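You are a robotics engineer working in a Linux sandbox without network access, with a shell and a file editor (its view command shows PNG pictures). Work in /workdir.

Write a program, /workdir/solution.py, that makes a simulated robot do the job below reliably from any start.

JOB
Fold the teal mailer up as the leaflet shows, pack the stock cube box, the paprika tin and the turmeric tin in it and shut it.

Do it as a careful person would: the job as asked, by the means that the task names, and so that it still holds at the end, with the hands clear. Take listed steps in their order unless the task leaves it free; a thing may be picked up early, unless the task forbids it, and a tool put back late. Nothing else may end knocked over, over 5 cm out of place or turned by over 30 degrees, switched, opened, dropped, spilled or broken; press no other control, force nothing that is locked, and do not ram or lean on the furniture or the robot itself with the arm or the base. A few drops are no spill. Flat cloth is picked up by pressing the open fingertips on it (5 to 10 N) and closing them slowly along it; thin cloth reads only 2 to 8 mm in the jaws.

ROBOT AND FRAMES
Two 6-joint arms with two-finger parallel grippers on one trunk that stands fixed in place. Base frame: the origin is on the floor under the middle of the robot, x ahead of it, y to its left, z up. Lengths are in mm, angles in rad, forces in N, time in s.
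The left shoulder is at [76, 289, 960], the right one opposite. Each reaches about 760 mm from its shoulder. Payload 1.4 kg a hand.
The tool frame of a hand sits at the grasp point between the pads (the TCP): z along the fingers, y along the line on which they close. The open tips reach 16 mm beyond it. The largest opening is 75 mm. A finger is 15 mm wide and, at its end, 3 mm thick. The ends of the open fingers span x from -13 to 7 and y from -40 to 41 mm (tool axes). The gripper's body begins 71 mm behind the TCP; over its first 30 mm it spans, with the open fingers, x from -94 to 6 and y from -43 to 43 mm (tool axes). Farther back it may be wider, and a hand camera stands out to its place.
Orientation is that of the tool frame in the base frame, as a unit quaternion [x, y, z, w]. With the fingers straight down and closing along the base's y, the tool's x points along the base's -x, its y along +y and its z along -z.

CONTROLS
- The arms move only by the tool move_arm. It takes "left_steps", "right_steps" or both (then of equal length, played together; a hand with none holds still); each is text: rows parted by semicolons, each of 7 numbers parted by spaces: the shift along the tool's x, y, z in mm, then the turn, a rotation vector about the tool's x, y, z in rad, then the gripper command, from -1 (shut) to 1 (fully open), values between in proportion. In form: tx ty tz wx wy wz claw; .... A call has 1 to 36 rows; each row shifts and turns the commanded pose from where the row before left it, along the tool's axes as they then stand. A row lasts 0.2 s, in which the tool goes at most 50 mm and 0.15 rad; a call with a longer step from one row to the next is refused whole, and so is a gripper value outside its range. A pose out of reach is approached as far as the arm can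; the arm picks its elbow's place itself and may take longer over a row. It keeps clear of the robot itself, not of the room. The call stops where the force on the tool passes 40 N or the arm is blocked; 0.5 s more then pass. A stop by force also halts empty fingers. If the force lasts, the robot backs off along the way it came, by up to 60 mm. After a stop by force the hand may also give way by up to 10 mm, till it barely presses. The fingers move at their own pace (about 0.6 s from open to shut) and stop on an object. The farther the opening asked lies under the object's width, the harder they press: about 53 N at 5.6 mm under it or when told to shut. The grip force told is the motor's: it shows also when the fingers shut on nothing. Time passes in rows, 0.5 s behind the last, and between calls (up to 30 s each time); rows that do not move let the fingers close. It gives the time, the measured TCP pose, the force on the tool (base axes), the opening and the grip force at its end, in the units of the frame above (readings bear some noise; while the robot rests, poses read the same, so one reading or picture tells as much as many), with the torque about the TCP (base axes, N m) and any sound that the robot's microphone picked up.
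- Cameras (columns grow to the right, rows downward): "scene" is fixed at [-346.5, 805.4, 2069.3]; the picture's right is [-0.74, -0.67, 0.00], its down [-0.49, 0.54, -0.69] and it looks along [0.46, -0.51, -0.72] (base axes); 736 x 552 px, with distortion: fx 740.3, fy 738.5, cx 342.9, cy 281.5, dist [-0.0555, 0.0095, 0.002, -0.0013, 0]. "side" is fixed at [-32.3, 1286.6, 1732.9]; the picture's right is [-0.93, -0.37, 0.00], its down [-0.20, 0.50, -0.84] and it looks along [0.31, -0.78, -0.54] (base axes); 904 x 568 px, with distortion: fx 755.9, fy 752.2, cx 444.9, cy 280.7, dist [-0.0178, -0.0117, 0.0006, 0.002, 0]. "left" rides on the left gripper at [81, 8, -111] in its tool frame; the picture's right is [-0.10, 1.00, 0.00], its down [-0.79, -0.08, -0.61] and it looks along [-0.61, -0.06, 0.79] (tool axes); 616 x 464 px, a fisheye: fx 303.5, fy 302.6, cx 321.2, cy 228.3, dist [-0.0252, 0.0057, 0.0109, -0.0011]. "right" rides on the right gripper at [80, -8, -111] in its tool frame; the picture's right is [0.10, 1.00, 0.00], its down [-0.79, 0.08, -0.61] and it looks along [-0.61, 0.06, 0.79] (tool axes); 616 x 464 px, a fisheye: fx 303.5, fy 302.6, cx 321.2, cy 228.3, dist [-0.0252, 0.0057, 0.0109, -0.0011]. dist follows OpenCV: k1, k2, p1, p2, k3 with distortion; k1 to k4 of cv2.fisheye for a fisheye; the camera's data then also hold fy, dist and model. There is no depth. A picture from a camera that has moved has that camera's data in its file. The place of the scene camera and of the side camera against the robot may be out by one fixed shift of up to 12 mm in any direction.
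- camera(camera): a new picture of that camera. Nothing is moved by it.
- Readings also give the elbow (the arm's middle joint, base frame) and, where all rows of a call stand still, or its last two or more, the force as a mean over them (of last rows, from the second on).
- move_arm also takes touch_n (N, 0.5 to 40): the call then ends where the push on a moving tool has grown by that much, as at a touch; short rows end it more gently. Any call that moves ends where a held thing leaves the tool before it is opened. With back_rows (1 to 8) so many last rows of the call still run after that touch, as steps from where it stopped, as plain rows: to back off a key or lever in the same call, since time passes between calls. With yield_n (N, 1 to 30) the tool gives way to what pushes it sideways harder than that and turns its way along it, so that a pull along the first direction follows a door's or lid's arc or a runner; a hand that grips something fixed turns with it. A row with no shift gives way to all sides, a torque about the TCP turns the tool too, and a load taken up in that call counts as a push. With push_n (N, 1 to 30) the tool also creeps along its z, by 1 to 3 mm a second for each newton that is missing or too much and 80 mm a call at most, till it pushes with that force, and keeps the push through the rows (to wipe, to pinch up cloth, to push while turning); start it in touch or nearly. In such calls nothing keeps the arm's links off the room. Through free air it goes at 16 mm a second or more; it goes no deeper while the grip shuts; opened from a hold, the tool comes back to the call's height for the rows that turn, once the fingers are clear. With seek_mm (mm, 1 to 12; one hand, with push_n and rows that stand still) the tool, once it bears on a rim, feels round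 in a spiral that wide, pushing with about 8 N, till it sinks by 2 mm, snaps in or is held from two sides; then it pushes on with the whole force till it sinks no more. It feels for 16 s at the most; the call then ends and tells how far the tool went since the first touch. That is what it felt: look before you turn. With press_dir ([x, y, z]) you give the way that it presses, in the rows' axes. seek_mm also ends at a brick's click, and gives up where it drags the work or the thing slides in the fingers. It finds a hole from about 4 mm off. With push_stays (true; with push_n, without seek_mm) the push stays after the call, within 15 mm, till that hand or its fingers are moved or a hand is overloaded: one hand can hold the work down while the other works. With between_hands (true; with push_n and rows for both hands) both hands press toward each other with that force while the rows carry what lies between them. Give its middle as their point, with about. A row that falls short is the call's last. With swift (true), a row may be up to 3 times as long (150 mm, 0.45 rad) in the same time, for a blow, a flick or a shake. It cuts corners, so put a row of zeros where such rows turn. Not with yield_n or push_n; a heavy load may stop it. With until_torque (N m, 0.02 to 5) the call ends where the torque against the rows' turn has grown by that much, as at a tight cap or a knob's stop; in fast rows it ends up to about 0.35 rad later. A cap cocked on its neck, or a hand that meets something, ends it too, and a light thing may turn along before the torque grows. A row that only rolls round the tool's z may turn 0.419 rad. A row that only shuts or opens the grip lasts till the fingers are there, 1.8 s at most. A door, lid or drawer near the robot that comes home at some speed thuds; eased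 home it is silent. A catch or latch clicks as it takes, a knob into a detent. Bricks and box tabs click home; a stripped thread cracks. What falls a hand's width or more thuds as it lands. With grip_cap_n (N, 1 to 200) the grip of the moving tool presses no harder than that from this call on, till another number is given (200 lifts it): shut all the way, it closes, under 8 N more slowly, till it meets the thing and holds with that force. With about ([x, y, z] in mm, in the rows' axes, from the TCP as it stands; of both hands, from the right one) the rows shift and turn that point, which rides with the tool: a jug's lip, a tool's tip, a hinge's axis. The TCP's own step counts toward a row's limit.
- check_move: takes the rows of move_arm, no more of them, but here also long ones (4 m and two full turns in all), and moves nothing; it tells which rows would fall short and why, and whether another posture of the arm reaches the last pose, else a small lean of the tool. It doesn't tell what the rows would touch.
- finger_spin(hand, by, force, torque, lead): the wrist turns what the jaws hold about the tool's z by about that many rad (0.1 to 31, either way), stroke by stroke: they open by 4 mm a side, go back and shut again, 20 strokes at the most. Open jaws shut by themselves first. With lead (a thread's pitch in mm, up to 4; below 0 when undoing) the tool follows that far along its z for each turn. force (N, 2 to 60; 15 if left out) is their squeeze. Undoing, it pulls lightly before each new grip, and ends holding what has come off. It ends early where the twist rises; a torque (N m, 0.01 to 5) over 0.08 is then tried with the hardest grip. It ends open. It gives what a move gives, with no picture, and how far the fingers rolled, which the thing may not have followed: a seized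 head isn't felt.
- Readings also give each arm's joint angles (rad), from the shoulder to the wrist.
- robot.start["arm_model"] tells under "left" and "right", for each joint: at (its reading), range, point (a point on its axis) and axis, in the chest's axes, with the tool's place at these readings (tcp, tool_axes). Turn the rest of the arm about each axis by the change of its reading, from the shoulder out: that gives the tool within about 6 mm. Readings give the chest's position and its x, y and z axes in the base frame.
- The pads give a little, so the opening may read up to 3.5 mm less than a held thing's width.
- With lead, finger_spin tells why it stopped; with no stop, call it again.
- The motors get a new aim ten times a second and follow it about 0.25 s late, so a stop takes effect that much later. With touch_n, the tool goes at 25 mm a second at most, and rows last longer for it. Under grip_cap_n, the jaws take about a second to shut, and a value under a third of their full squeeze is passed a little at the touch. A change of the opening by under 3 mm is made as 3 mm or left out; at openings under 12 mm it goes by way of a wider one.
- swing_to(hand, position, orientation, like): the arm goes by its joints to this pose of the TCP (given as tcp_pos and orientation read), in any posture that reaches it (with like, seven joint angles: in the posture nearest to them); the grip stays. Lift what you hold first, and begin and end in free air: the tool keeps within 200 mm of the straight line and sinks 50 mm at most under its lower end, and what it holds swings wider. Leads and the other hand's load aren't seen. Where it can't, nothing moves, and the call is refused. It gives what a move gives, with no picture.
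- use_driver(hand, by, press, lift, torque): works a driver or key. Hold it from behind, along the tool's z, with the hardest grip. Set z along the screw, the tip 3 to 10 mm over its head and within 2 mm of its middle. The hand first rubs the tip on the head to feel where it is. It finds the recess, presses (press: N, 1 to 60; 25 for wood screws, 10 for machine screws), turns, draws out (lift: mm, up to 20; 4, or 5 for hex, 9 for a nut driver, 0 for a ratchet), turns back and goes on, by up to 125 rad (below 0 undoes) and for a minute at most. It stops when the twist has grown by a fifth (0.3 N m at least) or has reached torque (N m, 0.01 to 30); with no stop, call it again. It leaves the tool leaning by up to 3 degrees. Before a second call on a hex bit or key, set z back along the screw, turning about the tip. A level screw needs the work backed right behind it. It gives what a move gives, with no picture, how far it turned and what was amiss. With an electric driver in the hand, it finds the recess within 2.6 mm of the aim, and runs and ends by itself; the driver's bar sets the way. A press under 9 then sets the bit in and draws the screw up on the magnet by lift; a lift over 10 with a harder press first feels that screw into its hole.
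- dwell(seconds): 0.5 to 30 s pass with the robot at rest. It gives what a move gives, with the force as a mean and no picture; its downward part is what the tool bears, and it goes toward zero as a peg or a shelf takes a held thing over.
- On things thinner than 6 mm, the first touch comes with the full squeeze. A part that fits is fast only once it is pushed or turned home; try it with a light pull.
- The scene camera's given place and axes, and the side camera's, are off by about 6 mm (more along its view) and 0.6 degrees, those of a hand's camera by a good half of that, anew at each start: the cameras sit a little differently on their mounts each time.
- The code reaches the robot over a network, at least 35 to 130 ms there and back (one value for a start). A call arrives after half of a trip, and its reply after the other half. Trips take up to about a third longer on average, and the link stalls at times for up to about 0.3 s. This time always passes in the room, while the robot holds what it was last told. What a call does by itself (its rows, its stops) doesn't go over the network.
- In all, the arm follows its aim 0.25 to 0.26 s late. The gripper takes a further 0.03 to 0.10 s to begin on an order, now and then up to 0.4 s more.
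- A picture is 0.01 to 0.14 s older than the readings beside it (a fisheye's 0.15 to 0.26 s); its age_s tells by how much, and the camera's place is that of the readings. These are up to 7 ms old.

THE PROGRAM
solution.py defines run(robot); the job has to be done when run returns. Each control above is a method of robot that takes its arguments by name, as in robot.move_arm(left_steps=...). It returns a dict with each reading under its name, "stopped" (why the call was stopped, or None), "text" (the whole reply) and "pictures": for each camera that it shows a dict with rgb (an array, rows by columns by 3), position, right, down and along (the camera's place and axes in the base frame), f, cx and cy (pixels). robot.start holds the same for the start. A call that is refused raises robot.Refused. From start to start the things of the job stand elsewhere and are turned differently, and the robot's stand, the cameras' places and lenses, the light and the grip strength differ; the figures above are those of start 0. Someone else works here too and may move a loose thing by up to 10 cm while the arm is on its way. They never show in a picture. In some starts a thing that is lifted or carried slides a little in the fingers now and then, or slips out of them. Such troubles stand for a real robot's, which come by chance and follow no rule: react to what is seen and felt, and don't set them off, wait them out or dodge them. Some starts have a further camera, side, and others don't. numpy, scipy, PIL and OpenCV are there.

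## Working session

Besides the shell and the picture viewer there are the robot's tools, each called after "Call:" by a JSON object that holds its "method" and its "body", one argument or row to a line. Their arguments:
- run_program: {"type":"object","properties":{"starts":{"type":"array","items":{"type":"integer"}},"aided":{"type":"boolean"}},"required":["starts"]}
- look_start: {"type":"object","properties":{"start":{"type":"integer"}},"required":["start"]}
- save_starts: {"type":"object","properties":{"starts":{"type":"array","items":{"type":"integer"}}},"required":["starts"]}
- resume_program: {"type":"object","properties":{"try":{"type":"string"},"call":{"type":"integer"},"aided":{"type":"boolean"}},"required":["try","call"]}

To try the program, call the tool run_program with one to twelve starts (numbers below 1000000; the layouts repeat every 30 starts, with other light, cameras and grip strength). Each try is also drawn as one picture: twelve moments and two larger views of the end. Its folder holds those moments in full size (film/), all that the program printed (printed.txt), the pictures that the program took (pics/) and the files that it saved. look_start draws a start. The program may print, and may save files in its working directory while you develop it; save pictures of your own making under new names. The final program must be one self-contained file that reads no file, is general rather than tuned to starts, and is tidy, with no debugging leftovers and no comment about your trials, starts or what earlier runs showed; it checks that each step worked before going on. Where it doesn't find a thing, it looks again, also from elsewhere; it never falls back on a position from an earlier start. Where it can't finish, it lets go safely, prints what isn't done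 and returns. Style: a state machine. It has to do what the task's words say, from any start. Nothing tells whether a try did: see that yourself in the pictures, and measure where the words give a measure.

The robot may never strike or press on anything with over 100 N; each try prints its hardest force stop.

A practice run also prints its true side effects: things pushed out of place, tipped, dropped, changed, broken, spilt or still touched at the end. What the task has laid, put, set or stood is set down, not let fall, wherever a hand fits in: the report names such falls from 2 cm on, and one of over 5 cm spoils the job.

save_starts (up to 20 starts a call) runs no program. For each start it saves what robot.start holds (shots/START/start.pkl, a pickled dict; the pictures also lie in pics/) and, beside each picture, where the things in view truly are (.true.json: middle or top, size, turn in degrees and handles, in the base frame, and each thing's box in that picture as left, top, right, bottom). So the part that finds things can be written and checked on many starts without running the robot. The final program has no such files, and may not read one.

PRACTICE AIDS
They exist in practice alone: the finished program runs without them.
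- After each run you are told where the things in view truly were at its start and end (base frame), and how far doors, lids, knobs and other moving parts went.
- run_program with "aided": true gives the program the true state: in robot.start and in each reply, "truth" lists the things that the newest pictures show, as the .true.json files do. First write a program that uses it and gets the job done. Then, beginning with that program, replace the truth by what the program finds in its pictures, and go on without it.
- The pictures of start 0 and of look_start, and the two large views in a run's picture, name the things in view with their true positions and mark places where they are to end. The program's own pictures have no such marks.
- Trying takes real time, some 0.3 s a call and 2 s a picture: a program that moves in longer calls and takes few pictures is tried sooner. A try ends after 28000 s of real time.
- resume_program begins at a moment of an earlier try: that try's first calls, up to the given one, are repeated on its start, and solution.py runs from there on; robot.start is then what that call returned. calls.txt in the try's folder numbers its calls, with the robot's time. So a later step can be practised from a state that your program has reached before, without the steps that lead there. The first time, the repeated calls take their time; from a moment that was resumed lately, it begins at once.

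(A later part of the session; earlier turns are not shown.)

```bash
cd /workdir && cat src/h_folds.py
```

```text
# ---------------------------------------------------------------- the folds


def springs_to(angle):
    """Where a crease comes to rest after it has been held at an angle."""
    return max(0.0, 0.62 * angle - 6)


def resists(mailer, name, length, start):
    """Torque in N mm with which a crease of some length, at rest at a start angle, pushes back."""
    return length * np.clip(0.06 * (mailer.angles[name] - start), 0.0, 1.6)


class Folds(Hands):

    def drag_to(self, place, press=5):
        """Slide the flat mailer to another place with the shut tips of both hands on its sides."""
        m, arms = self.mailer, self.body.arms

        def ways(goal):
            def build(m, p):
                stops = stops_to(m, goal, p, 5)
                return [(stop, {hand: Step(touching(attitude(stops[2], s * p[hand + ' heading'], p[hand + ' back'], s * p[hand + ' out']),
                                                    stop.spot('floor', p[hand + ' u'], s * p[hand + ' v'], 3.0), -UP), -press * UP, 0.0)
                                for hand, s in SIDE.items()}) for stop in stops]
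            free = {'heading': (-35, 35), 'back': (-8, 15), 'out': (5, 15), 'u': (0, 12), 'v': (130, 14)}
            return [(build, {**{f'{hand} {name}': value for hand in SIDE for name, value in free.items()}, **BOW})]
        moments = self.plan_towards(place, ways)
        path = [steps for _, steps in moments]
        self.arrive({hand: Step(shifted(drawn_back(step.T, 40), 8 * UP), width=0.0) for hand, step in path[0].items()})
        self.confirm()
        self.go({hand: [Step(shifted(step.T, 4 * UP), speed=70), Step(step.T, step.push[:3], speed=25)] for hand, step in path[0].items()})
        start = {hand: path[0][hand].tip(arms[hand].now) for hand in SIDE}
        pull = {hand: 0.4 * press * capped(path[-1][hand].tip() - path[0][hand].tip(), 10) / 10 for hand in SIDE}
        for steps in path[1:] + path[-1:] * 2:
            self.go({hand: steps[hand].changed(force=pull[hand]) for hand in SIDE}, speed=45)
            lag = {hand: (steps[hand].tip() - path[0][hand].tip() + start[hand] - steps[hand].tip(arms[hand].now)) * LEVEL for hand in SIDE}
            self.note(f'lag {lag["left"][:2]} {lag["right"][:2]}')
            pull = {hand: capped(pull[hand] + 0.12 * lag[hand], press) for hand in SIDE}
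        ends = {hand: shifted(path[-1][hand].T, -lag[hand]) for hand in SIDE}
        self.go({hand: [Step(T, -press * UP), Step(shifted(T, 5 * UP)), Step(shifted(drawn_back(T, 40), 8 * UP))] for hand, T in ends.items()})
        self.mailer = Mailer(moments[-1][0].place, m.angles)

    def pinch_wing(self, top=44, press=18):
        """Kink a flat wing up: one fingertip pins the lid behind the crease, the other pad lifts the wing's edge."""
        hand, name, s, length, wide = 'left', 'left wing', 1, 49, 68.0
        self.plan([self.raising(facing) for facing in (1, -1)], mailer=self.mailer.bent({name: 18}))

        def way(facing):
            def build(m, p):
                out = m.way(0, s, 0)

                def placed(behind, angle, gap=0.0):
                    dx = length * cosd(angle) + 1.5 * sind(angle) + behind + gap
                    dy = length * sind(angle) - 1.5 * cosd(angle) - 1.5 - (angle == 0)
                    width, lifted = np.hypot(dx, dy), angle > 0
                    y, z = facing * (out * dx + UP * dy) / width, (out * dy - UP * dx) / width
                    R = np.c_[np.cross(y, z), y, z] @ ry(-p['tilt'])
                    corner = vec(np.clip(0.5 + p['tilt'], -5, 6), -facing * (width / 2 + 3 * lifted), 16)
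                    T = pose(R, m.spot('floor', 187, s * 87, 3.0) - (behind + 3 * lifted) * out - R @ corner)
                    return m.bent({name: angle}, (name,)), Step(T, -press * UP, width - 3 * (gap == 0), -facing * width * (0.5 if lifted else 0.05))
                (flat, seat), room = placed(wide - length - 5.5, 0, 5.5), wide - length - 10
                path = [(flat, Step(shifted(seat.T, 40 * UP), width=wide)), (flat, seat), placed(room, 0)]
                path += [placed(room * (1 - top * t / 50), top * t) for t in (0.25, 0.5, 0.75, 1)] + [placed(room * (1 - top / 50), 0.45 * top)]
                return [(bent, {hand: step}) for bent, step in path]
            return build, {'tilt': (18, 14)}
        above, seat, pinch, *lift, lower = steps = [steps[hand] for _, steps in self.plan([way(s), way(-s)], False)]
        self.make_room(hand, steps)
        self.arrive({hand: above})
        self.confirm()
        seat.speed, lower = 15, lower.changed(force=6 * UP)
        for step in lift + [lower]:
            step.width = length - 12
        self.go({hand: [Step(shifted(seat.T, 4 * UP), width=wide), seat]}, speed=60)
        self.go({hand: [pinch] * 4}, grip_cap_n=15)
        self.note(f'shut w{self.body[hand].width:.1f}')
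        self.go({hand: lift}, spin=0.4, grip_cap_n=10)
        self.note(f'lifted w{self.body[hand].width:.1f}')
        if self.body[hand].width > length - 9:
            self.body.dwell(4)
        self.go({hand: lower}, spin=0.5)
        loose = Step(lower.T, lower.push[:3], min(75.0, self.body[hand].width + 3), lower.push[3])
        self.go({hand: [loose, loose, Step(shifted(lower.T, 6 * UP), speed=100), Step(shifted(lower.T, 40 * UP), width=75.0)]}, grip_cap_n=GRIP)
        self.mailer = Mailer(self.mailer.place, {**self.mailer.angles, name: 0.55 * top - 6})

    def raise_back(self):
        self.fold(self.plan([self.raising(facing) for facing in (1, -1)]), 8)

    def raising(self, facing, top=124):
        """One finger slides under the kinked left wing. Held by that wing, the lid takes the back wall up; the wing is bent flat again."""
        wing, start, wide = 'left wing', self.mailer.angles['back'], 36.0

        def build(m, p):
            grip = pose(edgewise(p['lean'], facing), (p['along'], 129, 1.5))

            def placed(angle, kink, lid=0.0, width=0.0, push=0.0):
                bent = m.bent({'back': angle, 'lid': lid, wing: kink}, (wing,))
                T = shifted(bent.fold(wing) @ grip, max(0, width / 2 - 1.5) * bent.inward(wing))
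                return bent, Step(T, push * bent.inward('lid'), width)
            if start < 12:
                first, (level, T) = p['kink'], (m.bent({}, (wing,)), placed(start, p['kink'], width=wide)[1].T)
                T, out = shifted(T, (TABLE - lowest(T, wide)) * UP), -unit(T[:3, 2] * LEVEL)
                inward = [(level, Step(shifted(T, mm * out + w * UP), width=wide, speed=speed))
                          for mm, w, speed in ((30, 35, None), (32, 7, None), (32, -3, 12), (31, 2.5, 20), (16, 2.5, 25), (0, 2.5, 25))]
            else:
                first = max(self.mailer.angles[wing], p['kink'] - start)
                level, near = placed(start, first, width=wide)
                near = near.changed(-8 * level.inward(wing))
                inward = [(level, Step(drawn_back(near.T, 45), width=wide)), (level, near)]
            inward += [placed(start, first, width=width) for width in (20.0, 0.0)]
            bearing = [placed(angle, first + (-18 - first) * np.interp(angle, (max(40, start), top), (0, 1)), np.interp(angle - start, (0, 30), (0, 10)),
                              push=np.interp(angle - start, (0, 30), (0, 2.5))) for angle in np.linspace(start, top, int((top - start) / 16) + 2)[1:]]
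            rest = springs_to(top)
            outward = [placed(top + t * (rest - top), -18 * (1 - t), 10 * (1 - t)) for t in (0.33, 0.67, 1)]
            bent, last = outward[-1]
            outward += [(bent, Step(drawn_back(last.T, mm), width=width)) for mm, width in ((0, 15.0), (0, 30.0), (45, 30.0))]
            return Script('left', on_floor(m, p, p['hold v']), inward, bearing, outward)
        return build, {'lean': (90, 12), 'along': (186, 3), 'kink': (31, 3), 'hold u': (5, 4), 'hold v': (10, 20),
                       **holder('right', -90, -42, 18, (15, 8, 10))}

    def press_back(self, top=160):
        """Bend the back wall far over, so that it stays upright. For the last stretch the lid needs the room of the holding hand."""
        start, soft = self.mailer.angles['back'], ('left back ear',)

        def build(m, p):
            def lying(lean, skew):
                return m.frame[:3, :3] @ rz(-skew) @ rx(-lean) @ rz(p['roll']) @ DOWN
            first, last, bearing, alone = lying(p['lean'], p['skew']), lying(p['end lean'], p['end skew']), [], []
            for angle, r in ((start, 85), (86, 76), (102, 66), (115, 57), (126, 52), (136, 51)):
                bent = m.bent({'back': angle, 'lid': 0.1 * max(0, r - 58) - 1.6 * max(0, angle - 126)}, soft + ('lid',) * (r > 58))
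                T = touching(between(first, last, (angle - 80) / 50), bent.spot('lid' if r > 58 else 'back', 59 + r, 66), bent.inward('back'))
                if angle > start + 6 or not bearing:
                    bearing.append((bent, Step(T, resists(bent, 'back', 190, start - 14) / r * bent.inward('back'), 0.0)))
            for angle in (127, *np.linspace(137, top, 3)):
                bent = m.bent({'back': angle, 'lid': 0}, soft)
                T = touching(last, bent.spot('back', 59 + 51, 66), bent.inward('back'))
                alone.append((bent, Step(T, m.way(-1, 0, np.interp(angle, (127, 140, top), (-7, -11, -16))), 0.0)))
            near = shifted(bearing[0][1].T, -24 * m.inward('back'))
            inward = [(m, Step(T, width=0.0)) for T in (drawn_back(near, 100), near)]
            rest = m.bent({'back': springs_to(top)}, soft)
            outward = [(bent, Step(step.T, 0.3 * step.push[:3], 0.0)) for bent, step in bearing[-2::-1]
                       if bent.angles['back'] > rest.angles['back']]
            clear = touching(first, rest.spot('back', 59 + 80, 70, -18), rest.inward('back'))
            outward += [(rest, Step(drawn_back(clear, mm), width=0.0)) for mm in (0, 100)]
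            return Script('left', on_floor(m, p, 66 - p['apart']), inward, bearing, outward, alone)
        free = {'lean': (66, 6), 'skew': (-16, 6), 'roll': (-2, 6), 'end lean': (48, 8), 'end skew': (14, 8),
                'hold u': (4, 5), 'apart': (25, 12), **holder('right', -96, -47, 13, (12, 5, 10))}
        self.fold(self.plan([(build, free)]), 14)

    def kink(self, name, top):
        """Give a flat wall a set: one hand pins it to the table, the other tips the mailer up by its flap."""
        rest, front = springs_to(top), name == 'front'

        def way(hand, facing):
            s, other = SIDE[hand], OTHER[hand]

            def build(m, p):
                clear, _, pin = holding(m, p, *((-75, s * p['along']) if front else (-p['along'], s * 120)))
                tipped = [m.tipped(name, angle) for angle in (*np.linspace(0, top, 4), (top + rest) / 2, rest)]
                level = m.bent({name: rest}, (name, 'flap'))
                return [(stop, {hand: step, other: grip}) for stop, step, grip in
                        zip([m, *tipped, level, level], [clear] + [pin] * 6 + [clear] * 2, by_flap(other, facing, p, tipped + [level]))]
            free = ({'along': (70, 10), **holder(hand, 10, -34, 42, (45, 12, 8)), 'grip lean': (43, 25), 'grip v': (28, 15)} if front else
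                    {'along': (12, 10), **holder(hand, 0, -24, 46, (30, 12, 8)), 'grip lean': (70, 20), 'grip v': (50, 10)})
            return build, free
        hands = ('left', 'right') if front else (name.split()[0],)
        moments = self.plan([way(hand, facing * SIDE[hand]) for facing in (1, -1) for hand in hands])
        hand, other = moments[0][1]
        clear, pin = moments[0][1][hand], moments[1][1][hand]
        near, (above, *held, down, away) = Step(shifted(pin.T, 4 * UP), speed=70), [steps[other].T for _, steps in moments]
        self.arrive(moments[0][1])
        self.confirm()
        self.take(other, held[0])
        self.go({hand: [near, pin]})
        self.go({other: held[1:4], hand: pin}, speed=80, spin=0.35)
        self.note(f'tipped F{self.body[hand].force}')
        self.body.dwell(5)
        self.go({other: held[4:], hand: pin}, speed=80, spin=0.35)
        self.go({hand: [near, clear]})
        self.note('free')
        self.go({other: down}, speed=80, spin=0.35)
        self.release(other, down, away)
        self.mailer = Mailer(self.mailer.place, moments[-1][0].angles)

    def press_front(self, top=158):
        """Get the fingers under the front wall and bend it far over, so that it stays upright."""
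        start = self.mailer.angles['front']

        def way(hand):
            s = SIDE[hand]

            def build(m, p):
                first = attitude(m, p['heading'], p['back'], p['left'])
                last = attitude(m, p['heading'], p['end back'], p['end left'])

                def placed(angle, off=0.0):
                    bent = m.bent({'front': angle}, ('front',) * bool(angle < 70))
                    reach, normal = np.interp(angle, (35, 70, 110, 158), (39, 48, 52, 52)), bent.inward('front')
                    T = touching(between(first, last, (angle - 55) / 60), bent.spot('front', -59 - reach, p['v']), normal)
                    T = shifted(beneath(T, bent, 'front') if angle < 70 else T, -off * normal)
                    push = resists(bent, 'front', 190, start - 5) / 48
                    push = np.interp(angle, (125, 140, 155), (push, 11, 17)) * unit(normal - np.interp(angle, (100, 135), (0, 0.4)) * UP)
                    return bent, Step(shifted(T, max(0, TABLE + 4 - lowest(T, 0.0)) * UP), (off == 0) * push, 0.0)
                bent, near = placed(start, 12)
                ahead = np.interp(start, (30, 60), (22, 0))
                inward = [(bent, Step(shifted(near.T, m.way(*by)), width=0.0)) for by in ((-15 - ahead, 0, 35), (-6 - ahead, 0, 2), (-6, 0, 0))]
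                bearing = [placed(angle) for angle in np.linspace(start, top, int((top - start) / 15) + 2)]
                rest = springs_to(top)
                outward = [(bent, step.changed(force=-0.7 * step.push[:3])) for bent, step in bearing[-2::-1] if bent.angles['front'] > rest]
                bent, clear = placed(rest, 14)
                outward += [(bent, clear), (bent, Step(shifted(clear.T, m.way(-12, 10 * s, 40)), width=0.0))]
                return Script(hand, on_floor(m, p, p['v'] - s * p['apart']), inward, bearing, outward)
            return build, {'heading': (-70 * s, 30), 'back': (-47, 4), 'left': (23 * s, 12), 'end back': (-34, 10), 'end left': (42 * s, 10),
                           'v': (0, 25), 'hold u': (15, 5), 'apart': (42, 12), **holder(OTHER[hand], -90, -5, 41, (20, 8, 8))}
        self.fold(self.plan([way('left'), way('right')]), 14)

    def turn_ear(self, hand, end, top=145):
        name, s, e = f'{hand} {end} ear', SIDE[hand], 1 if end == 'back' else -1
        start = self.mailer.angles[name]

        def build(m, p):
            def lying(lean, skew):
                return m.frame[:3, :3] @ rz(-s * e * skew) @ rx(-s * lean) @ rz(s * p['roll']) @ DOWN
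            first, last = lying(p['lean'], p['skew']), lying(p['end lean'], p['end skew'])

            def placed(angle, off=0.0):
                bent = m.bent({name: angle}, (name,))
                point = bent.spot(name, e * (59 + np.interp(angle, (80, top), (p['height'], 14))), s * (95 + 42), -off)
                T = touching(between(first, last, angle / top), point, bent.inward(name))
                return bent, Step(T, (off == 0) * resists(bent, name, 55, start - 10) / 42 * bent.inward(name), 0.0)
            bearing = [placed(angle) for angle in np.linspace(start, top, int((top - start) / 20) + 2)]
            near = placed(start, 12)[1]
            inward = [(m, Step(drawn_back(near.T, 60), width=0.0)), (m, near)]
            outward = [placed(angle, 3) for angle in np.linspace(top - 10, springs_to(top), 3)] + [placed(springs_to(top), 15)]
            outward.append((outward[-1][0], Step(drawn_back(outward[-1][1].T, 60), width=0.0)))
            return Script(hand, on_floor(m, p, -s * p['apart']), inward, bearing, outward)
        free = {'lean': (48, 12), 'skew': (15 - 12 * e, 15), 'roll': (22, 25), 'end lean': (47 + 4 * e, 15), 'end skew': (-10 - 28 * e, 20),
                'height': (24, 3), 'hold u': (0, 10), 'apart': (35, 15), **holder(OTHER[hand], -82, -9, 22)}
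        self.fold(self.plan([(build, free)]), 6)

    def roll_side(self, hand):
        """Lift a side over its ears, roll its inner wall down with one finger while the other backs it, and snap it home."""
        s, angles = SIDE[hand], self.mailer.angles
        outer, top, inner = (f'{hand} {part}' for part in ('outer', 'top', 'inner'))
        soft = (outer, top, inner, f'{hand} front ear', f'{hand} back ear')
        first, kink = min(angles[outer] + 2, 80), angles[top] + angles[inner]

        def build(m, p):
            def shaped(up, over):
                strip = np.interp(over, (0, 30, 80, 114, 146, 180), (0, 15, 66, 92, 90, 79))
                return m.bent({outer: up, top: strip, inner: over - strip}, soft)

            def lying(lean, tilt):
                return m.frame[:3, :3] @ rx(-s * lean) @ ry(tilt) @ DOWN
            low, u, bearing, sprung = lying(p['lean'], p['low tilt']), p['u'], [], kink > 45
            for up in np.linspace(first, 88, int((88 - first) / 15) + 2):
                if sprung:
                    bent = m.bent({outer: up}, soft)
                    T = touching(lying(max(38, 100 - up), p['tilt']), bent.spot(outer, u, s * (98.2 + 42)), bent.inward(outer), 75.0, s)
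                    bearing.append((bent, Step(T, min(3.0, 1 + (up - first) / 15) * bent.inward(outer), 75.0, s * 37.5)))
                else:
                    bent = shaped(up, kink + np.interp(up, (first, first + 15, first + 75), (0, 6, 18)))
                    R = between(lying(40, p['tilt']), low, np.interp(up, (40, 88), (1, 0)))
                    T = touching(R, bent.spot(inner, u, s * (163.2 + 38)), bent.inward(inner))
                    bearing.append((bent, Step(beneath(T, bent, inner), min(2.5, 1 + (up - first) / 15) * bent.inward(inner), 0.0)))
            T = shifted(bearing[0][1].T, -8 * m.inward(outer if sprung else inner))
            T = shifted(T, max(0, TABLE + 5 - lowest(T, 75.0 * sprung)) * UP)
            inward = [(m.bent({}, soft), Step(shifted(T, m.way(0, s * v, w)), width=75.0 * sprung)) for v, w in ((45, 40), (30, 12 * sprung), (0, 0))]
            for over, lean, r, gap in ((25, 38, 38, 12), (44, 35, 35, 10), (62, 31, 31, 8), (80, 25, 27, 5), (98, 18, 25, 3), (114, 10, 25, 2),
                                       (130, 4, 28, 1), (144, 0, 33, 1), (154, 0, 38, 1), (166, 0, 39, 0), (180, 0, 39, 0)):
                bent, R = shaped(90, over), lying(lean, p['tilt'])
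                point = bent.spot(inner, u, s * (163.2 + r + 10 * (sprung and r < 30)))
                width = min(75, (99.7 + gap - (point - m.frame[:3, 3]) @ m.way(0, s, 0)) / cosd(lean))
                T = touching(R, point, bent.inward(inner), width, -s)
                down = np.interp(over, (50, 80, 115, 154, 180), (2, 4, 5.5, 5, 3))
                if over > min(kink + 12, 90):
                    bearing.append((bent, Step(T, m.way(0, -2.5 * s * (over < 100), -down), width, -s * width / 2)))
            done = shaped(90, 180)
            T = pose(R, done.spot('floor', u, s * 95, 23)) @ pose(p=-TIP)
            if kink > 150:
                inward, bearing = [(done, Step(drawn_back(T, mm), width=50.0)) for mm in (60, 0)], []
            snapped = about(T @ pose(p=TIP - (0, 0, 26)), m.way(s, 0, 0), 13) @ T
            outward = [(done, Step(T, width=26.0))] * 3 + [(done, Step(drawn_back(T, 70), width=26.0))]
            return Script(hand, on_floor(m, p, -s * p['apart']), inward, bearing + [(done, Step(T, width=0.0))], outward,
                          finish=[(done, Step(snapped, width=10.0))])
        free = {'lean': (48, 6), 'low tilt': (-8, 15), 'tilt': (-27, 10), 'u': (0, 6), 'hold u': (-3, 12), 'apart': (44, 15),
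                **holder(OTHER[hand], -78, -12, 27)}
        script, clicks = self.plan([(build, free)]), self.body.clicks + 2
        self.fold(script, lambda hand, hold: self.snap(hand, hold, clicks))
        return self.body.clicks >= clicks

    def snap(self, hand, hold, clicks):
        """Squeeze the rolled wall and rock its top inward till its tabs have clicked home. Gives where the fingertips held it."""
        arm, axis = self.body[hand], self.mailer.way(SIDE[hand], 0, 0)
        for _ in range(3):
            T = arm.now
            self.go({hand: [Step(T, width=0.0)] * 3, OTHER[hand]: hold})
            self.note(f'squeezed w{arm.width:.1f}')
            if arm.width < 12:
                break
        for grip, angle in product((GRIP, 55), (0, 7, 13, 19, 25)):
            rocked = Step(about(T @ pose(p=TIP - (0, 0, 26)), axis, angle) @ T, -(4 + angle / 4) * UP, 0.0)
            if self.body.clicks < clicks and (angle or grip > GRIP) and self.in_way(hand, [rocked]) > -10:
                with suppress(Trouble):
                    self.go({hand: [rocked if angle else Step(T, width=14.0)] * 2, OTHER[hand]: hold}, grip_cap_n=grip)
                self.note(f'rocked {angle} w{arm.width:.1f} gap {self.in_way(hand, [rocked]):.0f}')
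        return carry(T, TIP)

    def twist(self, hands, name, top, lid=0.0):
        """Take a wing or the flap between the fingers and turn it about its crease, while the lid leans by some angle."""
        start, upright = self.mailer.angles[name], self.mailer.angles['lid']
        rest = start + np.sign(top - start) * springs_to(abs(top - start))
        back = upright + np.sign(lid) * springs_to(abs(lid))

        def way(hand, facing):
            s = SIDE[hand]

            def build(m, p):
                grip = pose(edgewise(s * p['lean'], facing), (265, s * p['along'], 1.5) if name == 'flap' else (p['along'], s * 118, 1.5))

                def placed(angle, leaning, width=0.0, away=0.0):
                    bent = m.bent({name: angle, 'lid': leaning}, (name,))
                    return bent, Step(drawn_back(bent.fold(name) @ grip, away), width=width)
                inward = [placed(start, upright, 45.0, 50)] + [placed(start, upright, width) for width in (45.0, 15.0, 0.0)]
                bearing = [placed(start + (top - start) * t, upright + lid * t) for t in np.linspace(0, 1, int(abs(top - start) / 22) + 2)]
                outward = [placed((top + rest) / 2, (upright + lid + back) / 2), placed(rest, back), placed(rest, back, 15.0),
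                           placed(rest, back, 30.0), placed(rest, back, 30.0, 50)]
                return Script(hand, on_floor(m, p, -s * p['apart']), inward, bearing, outward)
            free = ({'lean': (42, 10), 'along': (70, 4), 'apart': (22, 12), **holder(OTHER[hand], 0, -31, 2)} if name == 'flap' else
                    {'lean': (36, 20), 'along': (188, 5), 'apart': (32, 12), **holder(OTHER[hand], -80, -11, 22)})
            return build, {**free, 'hold u': (-3, 10)}
        self.fold(self.plan([way(hand, facing * SIDE[hand]) for facing in (1, -1) for hand in hands]), 5)

    def crimp_wing(self, hand):
        """One finger sweeps a wing over; then both press it flat against the lid."""
        name, s = f'{hand} wing', SIDE[hand]
        start, lid = self.mailer.angles[name], self.mailer.angles['lid']

        def build(m, p):
            def placed(angle, push=1, free=0.0):
                bent = m.bent({name: angle, 'lid': np.interp(angle - start, (0, 20, 90), (lid, max(lid + 4, 6), max(lid + 2, 3)))}, (name, 'lid'))
                normal, lean = bent.inward(name), np.interp(angle, (60, 150), (p['lean'], 0))
                r, gap = np.interp(angle, (30, 80, 130), (41, 38, 34)), np.interp(angle, (0, 60, 100, 130), (25, 12, 5, 0))
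                force = push * resists(bent, name, 103, start - 8) / 38 * (normal + bent.inward('lid') * max(0, -cosd(angle)))
                return bent, astride(bent, name, r, s * p['along'], lean, p['tilt'], s, gap + 2 * free, force).changed(-free * normal)
            bearing = [placed(angle) for angle in np.linspace(start, 170, int((170 - start) / 20) + 2)]
            (bent, flat), near, (rest, clear) = bearing[-1], placed(start, 0, 10)[1], placed(103, 0, 10)
            inward = [(m, Step(drawn_back(near.T, 55), width=near.width)), (m.bent({}, (name,)), near)]
            outward = [placed(140, 0, 2), (rest, clear), (rest, Step(drawn_back(clear.T, 55), width=clear.width))]
            return Script(hand, on_floor(m, p, -s * p['apart']), inward, bearing + [(bent, Step(flat.T, width=0.0))], outward)
        free = {'tilt': (47, 8), 'along': (-172, 3), 'lean': (10, 6), 'hold u': (-4, 10), 'apart': (30, 12), **holder(OTHER[hand], 0, -34, 2)}
        self.fold(self.plan([(build, free)]), 8)

    def tucking(self, hand):
        """One hand stands behind the box. The other, astride lid and flap, steers the flap in behind the front wall."""
        s, lid, flap = SIDE[hand], self.mailer.angles['lid'], self.mailer.angles['flap']

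        def build(m, p):
            path = []
            for angle, fold, r, gap, press in ((lid, flap, 36, 14, 0), (lid + 5, flap + 10, 36, 6, 0), (lid + 12, 100, 34, 3, 0),
                                               (26, 112, 32, 1, 0), (40, 115, 31, 1, 2), (52, 115, 30, 1, 4.5),
                                               (61, 115, 29, 1, 5.5), (66, 115, 28, 0, 5.5), (71, 113, 26, 0, 5)):
                if len(path) < 3 or angle > lid + 15 or angle > 70:
                    bent = m.bent({'lid': angle, 'flap': fold}, ('flap', 'lid'))
                    push = press * bent.inward('flap') + min(1, (angle - lid) / 12) * (2.5 * bent.inward('lid') - UP)
                    path.append((bent, astride(bent, 'flap', r, s * p['along'], max(14, angle - 12), p['tilt'], -s, gap, push)))
            near = path[0][1].changed(-8 * m.inward('flap'))
            inward = [(m, Step(drawn_back(near.T, 50), width=near.width)), (m, near)]
            last, rest = path[-1][1], m.bent({'lid': 74, 'flap': 99}, ('flap', 'lid'))
            T = shifted(last.T, m.way(-8, 0, 0))
            loose = [Step(T, -3 * UP, last.width + 16)] * 2 + [Step(drawn_back(T, mm), width=last.width + 16) for mm in (10, 60)]
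            return Script(hand, holding(m, p, 68, s * p['along'], 0.0), inward, path, [(rest, step) for step in loose])
        return build, {'tilt': (47, 12), 'along': (-20, 12), **holder(OTHER[hand], -16, 15, 44)}

    def tuck(self):
        self.fold(self.plan([self.tucking(hand) for hand in SIDE]), 0.5)

    def press_lid(self):
        start = min(self.mailer.angles['lid'], 85)

        def way(hand):
            def build(m, p):
                R = attitude(m, SIDE[hand] * p['heading'], p['back'], SIDE[hand] * p['out'])

                def placed(angle, push=0.0, off=0.0):
                    bent = m.bent({'lid': angle, 'flap': 180 - angle}, ('lid', 'flap'))
                    return bent, Step(touching(R, bent.spot('lid', 117 + 88, 0, -off), bent.inward('lid')), -push * UP, 0.0)
                bearing = [placed(start + (90 - start) * t, push) for t, push in ((0, 2), (0.35, 5), (0.7, 7), (1, 9), (1, 14))]
                return Script(hand, None, [placed(start, 0, 45), placed(start, 0, 8)], bearing, [placed(90, 0, 5), placed(90, 0, 60)])
            return build, {'heading': (-40, 30), 'back': (-5, 10), 'out': (10, 10)}
        self.fold_alone(self.plan([way(hand) for hand in SIDE], False), 10)
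```

```bash
cd /workdir && cat src/g_hands.py
```

```text
# ---------------------------------------------------------------- working with the hands

UP = vec(0, 0, 1)
LEVEL = vec(1, 1, 0)
HOLDING = 14.0
GRIP = 25.0
HOME, HOME_SPREAD = vec(420, 60, 0), vec(50, 120, 18)
EASY, UNEASY, WORTH_MOVING, TIGHTEST = 5.0, 7.0, 3.5, -7.0


class Misplaced(Exception):
    """The mailer lies badly for a step. The argument is a better place."""


class Moved(Trouble):
    """Something is no longer where it was seen."""


def attitude(mailer, heading, back, left):
    """A hand that points down, is turned by a heading and then leans to the mailer's back and left."""
    return mailer.frame[:3, :3] @ turn(np.radians([-left, back, 0])) @ rz(heading) @ DOWN


def touching(R, point, towards, width=0.0, finger=0):
    """The pose in which the shut tips, or the tip of one finger (+1 or -1), bear on a point from a direction."""
    corners = FINGERTIP + (0, width / 2, 0)
    corners = (corners * (1, finger, 1) if finger else np.vstack([corners, corners * (1, -1, 1)])) @ R.T
    middle = corners.mean(0)
    return pose(R, point - middle - towards * ((corners - middle) @ towards).max())


def beneath(T, mailer, name):
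    """The pose of a shut hand, lowered away from a panel till the panel's edge just lies on the fingers."""
    points = carry(mailer.fold(name), COVERS[name] - (0, 0, 1.5))
    for _ in range(12):
        gap = gap_to_points(T, 0.0, points, 0.0)
        if gap > -0.3:
            break
        T = shifted(T, 1.1 * gap * mailer.inward(name))
    return T


def edgewise(lean, facing):
    """A hand that points along a panel's -u, turned in the panel's plane, with a finger on either face."""
    return rz(lean) @ np.array([[0, 0, -1], [-facing, 0, 0], [0, facing, 0]])


def astride(mailer, name, r, along, lean, tilt, facing, gap, push=(0, 0, 0)):
    """The step that has one fingertip on a folding panel, r from its crease, and the other a gap behind its parent."""
    parent, hinge, _ = PANELS[name]
    F, point = mailer.fold(parent) @ hinge, carry(mailer.fold(name) @ hinge, (r, along, -1.5))
    R = F[:3, :3] @ ry(lean) @ edgewise(0, facing) @ ry(-tilt)
    width = np.clip(((point - F[:3, 3]) @ F[:3, 2] + 1.5 + gap) / cosd(lean), 0, 75)
    return Step(touching(R, point, mailer.inward(name), width, facing), push, width, facing * width / 2)


def lowest(T, width):
    """The height of the lowest corner of the fingertips."""
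    corners = FINGERTIP + (0, width / 2, 0)
    return carry(T, np.vstack([corners, corners * (1, -1, 1)]))[:, 2].min()


def shifted(T, by):
    return pose(p=by) @ T


def about(T, axis, degrees):
    """The turn about an axis through the origin of a pose."""
    return pose(turn(np.radians(degrees) * axis), T[:3, 3]) @ pose(p=-T[:3, 3])


def drawn_back(T, mm):
    return T @ pose(p=(0, 0, -mm))


def holder(hand, heading, back, out, spread=(35, 15, 15)):
    """Free values for the attitude of a hand that holds something down."""
    s = SIDE[hand]
    return dict(zip(('hold heading', 'hold back', 'hold left'), zip((s * heading, back, s * out), spread)))


def holding(m, p, u, v, w=3.0):
    """Steps that bring the shut tips down on a spot: above it, just over it, and pressing."""
    T = touching(attitude(m, p['hold heading'], p['hold back'], p['hold left']), m.spot('floor', u, v, w), -UP)
    return [Step(shifted(drawn_back(T, 50), 8 * UP), width=0.0), Step(shifted(T, 4 * UP), width=0.0, speed=70),
            Step(T, -HOLDING * UP, width=0.0, speed=25)]


def on_floor(m, p, v):
    return holding(m, p, np.clip(p['hold u'], -42, 42), np.clip(v, -76, 76))


def by_flap(hand, facing, p, mailers):
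    """Steps of a hand that takes the flap: clear of it, holding it in each pose of the mailer, and clear again."""
    grip = pose(edgewise(SIDE[hand] * p['grip lean'], facing), (261, SIDE[hand] * p['grip v'], 1.5))
    poses = [m.fold('flap') @ grip for m in mailers]
    return [Step(T, width=width) for T, width in zip([drawn_back(poses[0], 55), *poses, drawn_back(poses[-1], 55)],
                                                     [56.0, 56.0] + [0.0] * (len(poses) - 2) + [56.0, 56.0])]


BOW = {'bow x': (0, 30), 'bow y': (0, 30)}


def stops_to(m, goal, p, count, lift=0.0):
    """The mailer on its way to a goal, which may bow round what is in between."""
    return [m.moved(m.place + t * (goal - m.place) + 4 * t * (1 - t) * vec(p['bow x'], p['bow y'], 0), lift) for t in np.linspace(0, 1, count)]


class Script:
    """The path of a working hand by phases, each a list of (mailer, step), and the steps of the hand that holds."""

    def __init__(self, hand, hold, inward, bearing, outward, alone=(), finish=()):
        self.hand, self.hold, self.alone, self.finish = hand, hold, alone, finish
        self.inward, self.bearing, self.outward = inward, bearing, outward

    def __iter__(self):
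        path = [*self.inward, *self.bearing, *self.finish, *self.outward]
        for k, (m, step) in enumerate(path):
            yield m, {self.hand: step, **({OTHER[self.hand]: self.hold[2 * (0 < k < len(path) - 1)]} if self.hold else {})}
        for k, (m, step) in enumerate(self.alone):
            yield m, {self.hand: step, **({OTHER[self.hand]: self.hold[0]} if k == 1 else {})}


class Hands:
    """Planned moves of the two hands round the mailer."""

    def __init__(self, body):
        self.body, self.room, self.mailer = body, Room(body), None
        self.go, self.may_move = body.move, True

    def follow(self, hand, vias, width):
        self.go({hand: [Step(T, width=width) for T in vias + vias[-1:]]}, speed=170, spin=0.6, by_joints=True, grip_cap_n=GRIP)

    def travel(self, hand, goal, width):
        vias = self.room.route(hand, goal, width, self.mailer)
        self.follow(hand, vias, width)
        return vias

    def rest(self, hand):
        s = SIDE[hand]
        place = vec(290, s * max(s * self.mailer.place[1] + 270, 230), 950)
        return self.travel(hand, pose(rz(-45 * s) @ ry(-5) @ DOWN, place), 0.0)

    def in_way(self, hand, steps):
        """How near the other arm stands to where these steps take a hand."""
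        return gap_between(self.room.ordered(hand, steps), self.room.standing(OTHER[hand])[1]).min()

    def arrive(self, goals):
        """Take hands to their steps, first the one whose place is free."""
        order = sorted(goals, key=lambda hand: -min(self.in_way(hand, [goals[hand]]), 40))
        if self.in_way(order[0], [goals[order[0]]]) < 14:
            self.rest(OTHER[order[0]])
        for hand in order:
            try:
                self.travel(hand, goals[hand].T, goals[hand].width)
            except Blocked:
                self.rest(OTHER[hand])
                self.travel(hand, goals[hand].T, goals[hand].width)
                if hand != order[0]:
                    self.travel(order[0], goals[order[0]].T, goals[order[0]].width)

    def make_room(self, hand, steps):
        if self.in_way(hand, steps) < 25:
            self.rest(OTHER[hand])

    def lean_apart(self):
        """Tip hands that have come too close away from each other, each about its fingertips."""
        for hand, arm in self.body.arms.items():
            T, wrist = arm.now, (-44, 0, -166)
            if self.in_way(hand, [Step(T, width=arm.width)]) < 12:
                axis = unit(np.cross(-T[:3, 2], carry(T, wrist) - carry(self.body[OTHER[hand]].now, wrist)))
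                with suppress(Trouble):
                    self.go({hand: Step(about(T @ pose(p=TIP), axis, 8) @ T, width=min(75.0, arm.width + 8) * (arm.width > 1.2))}, spin=0.3)

    def back_off(self):
        """Let go of whatever card the fingers hold, and draw both hands back along their fingers."""
        order = sorted(SIDE, key=lambda hand: self.body[hand].width < 1.2)
        for arm in self.body.arms.values():
            arm.rebase()
        self.lean_apart()
        for hand in order:
            arm = self.body[hand]
            width = min(75.0, arm.width + 20) * (arm.width > 1.2)
            if gap_to_points(arm.now, arm.width, np.vstack([self.mailer.cloud, arm.now[:3, 3] * LEVEL + TABLE * UP]), 0.0) < 22:
                for out, up in ((70, 15), (45, 5), (0, 45), (20, 0)):
                    with suppress(Trouble):
                        self.go({hand: [Step(arm.now, width=width)] * 3 + [Step(shifted(drawn_back(arm.now, out), up * UP))]}, speed=60)
                        break

    def plan(self, ways, movable=True, mailer=None):
        """The best of several ways, each a builder of moments with its free values. It may call for a better place."""
        m = mailer or self.mailer

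        def search(placing, first=None):
            found = []
            for build, free in ways:
                def made(p):
                    return build(m.moved([p[key] for key in placing]) if placing else m, p)
                cost, margin, p = self.room.best(made, {**free, **placing}, first)
                found.append((cost, margin, p, made(p)))
                if cost < EASY:
                    break
            return min(found, key=lambda way: way[0])
        cost, margin, p, moments = search({})
        self.moments = list(moments)
        self.note(f'plan {cost:.1f} m{margin:.1f} ' + ' '.join(f'{v:.0f}' for v in p.values()))
        cost += np.sum(strangeness((m.place - HOME) / HOME_SPREAD) ** 2)
        if movable and self.may_move and cost > UNEASY:
            placing = dict(zip(('x', 'y', 'yaw'), zip(HOME, HOME_SPREAD)))
            there = search(placing)
            if there[0] > 2 * EASY:
                there = min(there, search(placing, dict(zip(placing, m.place))), key=lambda way: way[0])
            self.note(f'plan there {there[0]:.1f} m{there[1]:.1f} ' + ' '.join(f'{v:.0f}' for v in there[2].values()))
            if 1.2 * there[0] + WORTH_MOVING < cost:
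                raise Misplaced(vec(*(there[2][key] for key in placing)))
        if margin < TIGHTEST:
            raise Trouble('there is no room for the hands')
        return moments

    def confirm(self):
        pass

    def take(self, hand, T):
        self.go({hand: [Step(T), *[Step(T, width=w) for w in (40, 25, 12, 0, 0, 0)]]}, speed=70)
        self.holds_card(hand)

    def holds_card(self, hand):
        self.note(f'took w{self.body[hand].width:.1f}')
        if not 1.0 < self.body[hand].width < 6:
            raise Trouble('the fingers did not shut on the card')

    def release(self, hand, at, above):
        self.go({hand: [Step(at), Step(at), *[Step(at, width=w) for w in (15, 40, 56, 56)], Step(above, speed=90)]}, speed=30, spin=0.2)

    def carry_to(self, place):
        """Take the mailer by its flap to another place, or as far towards it as one hand can."""
        m, grip = self.mailer, {'grip lean': (25, 25), 'grip v': (15, 22), **BOW}

        def way(hand, facing, goal):
            def build(m, p):
                m = m.bent({}, ('flap',))
                stops = [m, *stops_to(m, goal, p, 5, 8), m.moved(goal)]
                return [(stop, {hand: step}) for stop, step in zip(stops[:1] + stops + stops[-1:], by_flap(hand, facing, p, stops))]
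            return build, grip
        hands = sorted(SIDE, key=lambda hand: -SIDE[hand] * (m.place[1] + place[1]))
        moments = self.plan_towards(place, lambda goal: [way(hand, facing * SIDE[hand], goal) for facing in (1, -1) for hand in hands])
        hand, steps = next(iter(moments[0][1])), [step for _, steps in moments for step in steps.values()]
        self.make_room(hand, steps)
        self.arrive({hand: steps[0]})
        self.confirm()
        self.take(hand, steps[1].T)
        self.go({hand: steps[2:-2]}, speed=60, spin=0.25)
        self.note('carried')
        self.release(hand, steps[-2].T, steps[-1].T)
        self.mailer = Mailer(moments[-1][0].place, m.angles)

    def plan_towards(self, place, ways):
        """A move to a place, or part of the way there, on which the mailer nowhere lies much worse than it does now."""
        for share in (1, 0.6, 0.3):
            try:
                moments = self.plan(ways(self.mailer.place + share * (place - self.mailer.place)), False)
            except Trouble:
                continue
            margins = self.room.margins(moments)
            if share < 0.5 or (margins[:, :-1].min() > -2 and margins[:, -1].min() > min(0, margins[0, -1]) - 7):
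                return moments
        raise Trouble('the mailer cannot be moved')

    def fold(self, script, finish):
        """One hand holds the mailer; the other goes in, bears on the card, dwells and comes out.
        For a last stretch that the bearing hand does alone, the holding hand steps out of the card's way."""
        hand, other, down, alone, outward = script.hand, OTHER[script.hand], script.hold, script.alone, script.outward
        inward, bearing = script.inward, script.bearing
        self.arrive({other: down[0], hand: inward[0][1]})
        self.confirm()
        self.go({other: down[1:]})
        table = self.enter(hand, [step for _, step in inward[1:]])
        slid, reached = self.bear(hand, [step.changed(table) for _, step in inward[-1:] + bearing], down[2])
        down, alone = [step.changed(slid) for step in down], [step.changed(slid) for _, step in alone]
        if reached < len(bearing) - 1.5:
            way_in = (inward[:1] + bearing)[int(reached)::-1]
            alone, outward = [], [(m, Step(step.T, width=step.width)) for m, step in way_in]
            finish = 0.5
        if alone:
            self.mailer = Mailer(self.mailer.place + slid, bearing[-1][0].angles)
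            self.go({hand: alone[1]})
            self.go({other: down[1::-1]})
            self.note('let go')
            try:
                vias = self.rest(other)
            except Blocked:
                vias = None
            else:
                self.bear(hand, alone[1:])
        if callable(finish):
            slid = finish(hand, down[2]) - bearing[-1][1].tip()
        else:
            self.body.dwell(finish)
        self.note('held')
        if alone:
            if vias:
                self.bear(hand, [step.changed(force=-0.7 * step.push[:3]) for step in alone[::-1]])
                self.follow(other, vias[-2::-1] + [down[0].T], 0.0)
            self.go({other: down[1:]})
            self.note('back')
        self.go({hand: [step.changed(slid) for _, step in outward], other: down[2]}, speed=70)
        self.go({other: down[1::-1]})
        self.mailer = Mailer(outward[-1][0].place + slid * LEVEL, outward[-1][0].angles)

    def fold_alone(self, script, seconds):
        """One hand goes in, bears on the card, dwells and comes out; the mailer's own footing takes the load."""
        hand = script.hand
        self.make_room(hand, [steps[hand] for _, steps in script])
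        self.arrive({hand: script.inward[0][1]})
        self.confirm()
        self.go({hand: [step for _, step in script.inward[1:]]}, speed=60)
        self.bear(hand, [step for _, step in script.inward[-1:] + script.bearing])
        self.body.dwell(seconds)
        self.note('held')
        self.go({hand: [step for _, step in script.outward]}, speed=60)
        self.mailer = Mailer(self.mailer.place, script.outward[-1][0].angles)

    def bear(self, hand, steps, hold=None):
        """Follow steps against the card's spring, pushing harder where the hand lags. Gives how far the mailer slid and the hand got."""
        arm, holder, last = self.body[hand], self.body[OTHER[hand]], len(steps) - 1
        pin, slid, extra, done, way, weight = hold and hold.tip(holder.now), np.zeros(3), np.zeros(3), 0.0, np.zeros(3), 0.0
        for _ in range(last + 6):
            aim = min(done + 1, last)
            k = min(int(aim - 1e-6), last - 1)
            stride = steps[k + 1].tip() - steps[k].tip()
            length = max(np.linalg.norm(stride), 1.0)
            extra, way = turn(np.cross(way, stride / length)) @ extra, stride / length
            step = steps[k].towards(steps[k + 1], aim - k).changed(slid, extra)
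            weight = np.clip(weight + 0.6 * (holder.force[2] - HOLDING - 1), -5, 8)
            counter = capped(-0.4 * step.push[:3] * LEVEL - 0.15 * slid, 0.25 * HOLDING) + weight * UP
            self.go({hand: step, OTHER[hand]: hold.changed(force=counter)} if hold else {hand: step}, speed=60)
            moved = (hold.tip(holder.now) - pin) * LEVEL if hold else slid
            lag, slid = step.tip() - step.tip(arm.now) + moved - slid, moved
            self.note(f'{aim:.1f} lag{np.round(self.mailer.frame[:3, :3].T @ lag)} P{np.round(self.mailer.frame[:3, :3].T @ step.push[:3])} H{holder.force[2]:.0f} s{np.linalg.norm(slid):.0f}' + (f' w{arm.width:.0f}/{step.width:.0f}' if 0 < step.width < 75 else ''))
            done = aim - np.clip((lag @ way - 4) / length, 0, 0.8)
            extra = capped(0.85 * extra + 0.13 * lag, 7.0)
            if aim == last and lag @ way < 3:
                break
        return slid, done

    def enter(self, hand, steps):
        """Go in. A step that dips under the table's top feels its height; the steps after it skim over that."""
        arm, table, trim = self.body[hand], None, 0.0

        def lowered(step, by):
            self.go({hand: step.changed(-by * UP)}, speed=50)
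            return lowest(arm.now, step.width) - TABLE
        for step in steps:
            depth = TABLE - lowest(step.T, step.width)
            height = lowered(step, -trim - (table or 0.0))
            if table is not None:
                self.note(f'enter h{height - table:.1f}/{-depth:.1f} table {table:.1f} off{np.round(self.mailer.frame[:3, :3].T @ (step.tip(arm.now) - step.tip()))} F{arm.force[2]:.0f}')
            if depth > 1:
                for more in (4, 8, 12, 16):
                    table, height = height, lowered(step, more)
                    self.note(f'felt {table:.1f} {height:.1f}')
                    if height > table - 1.5:
                        break
            elif table is not None:
                trim = np.clip(trim - 0.7 * (height - table + depth), -7, 4)
        if steps[0].width > 0 == steps[-1].width:
            self.go({hand: [Step(arm.meant, width=0.0)] * 2})
            self.holds_card(hand)
        return (table or 0.0) * UP

    def note(self, tag):
        pass
```

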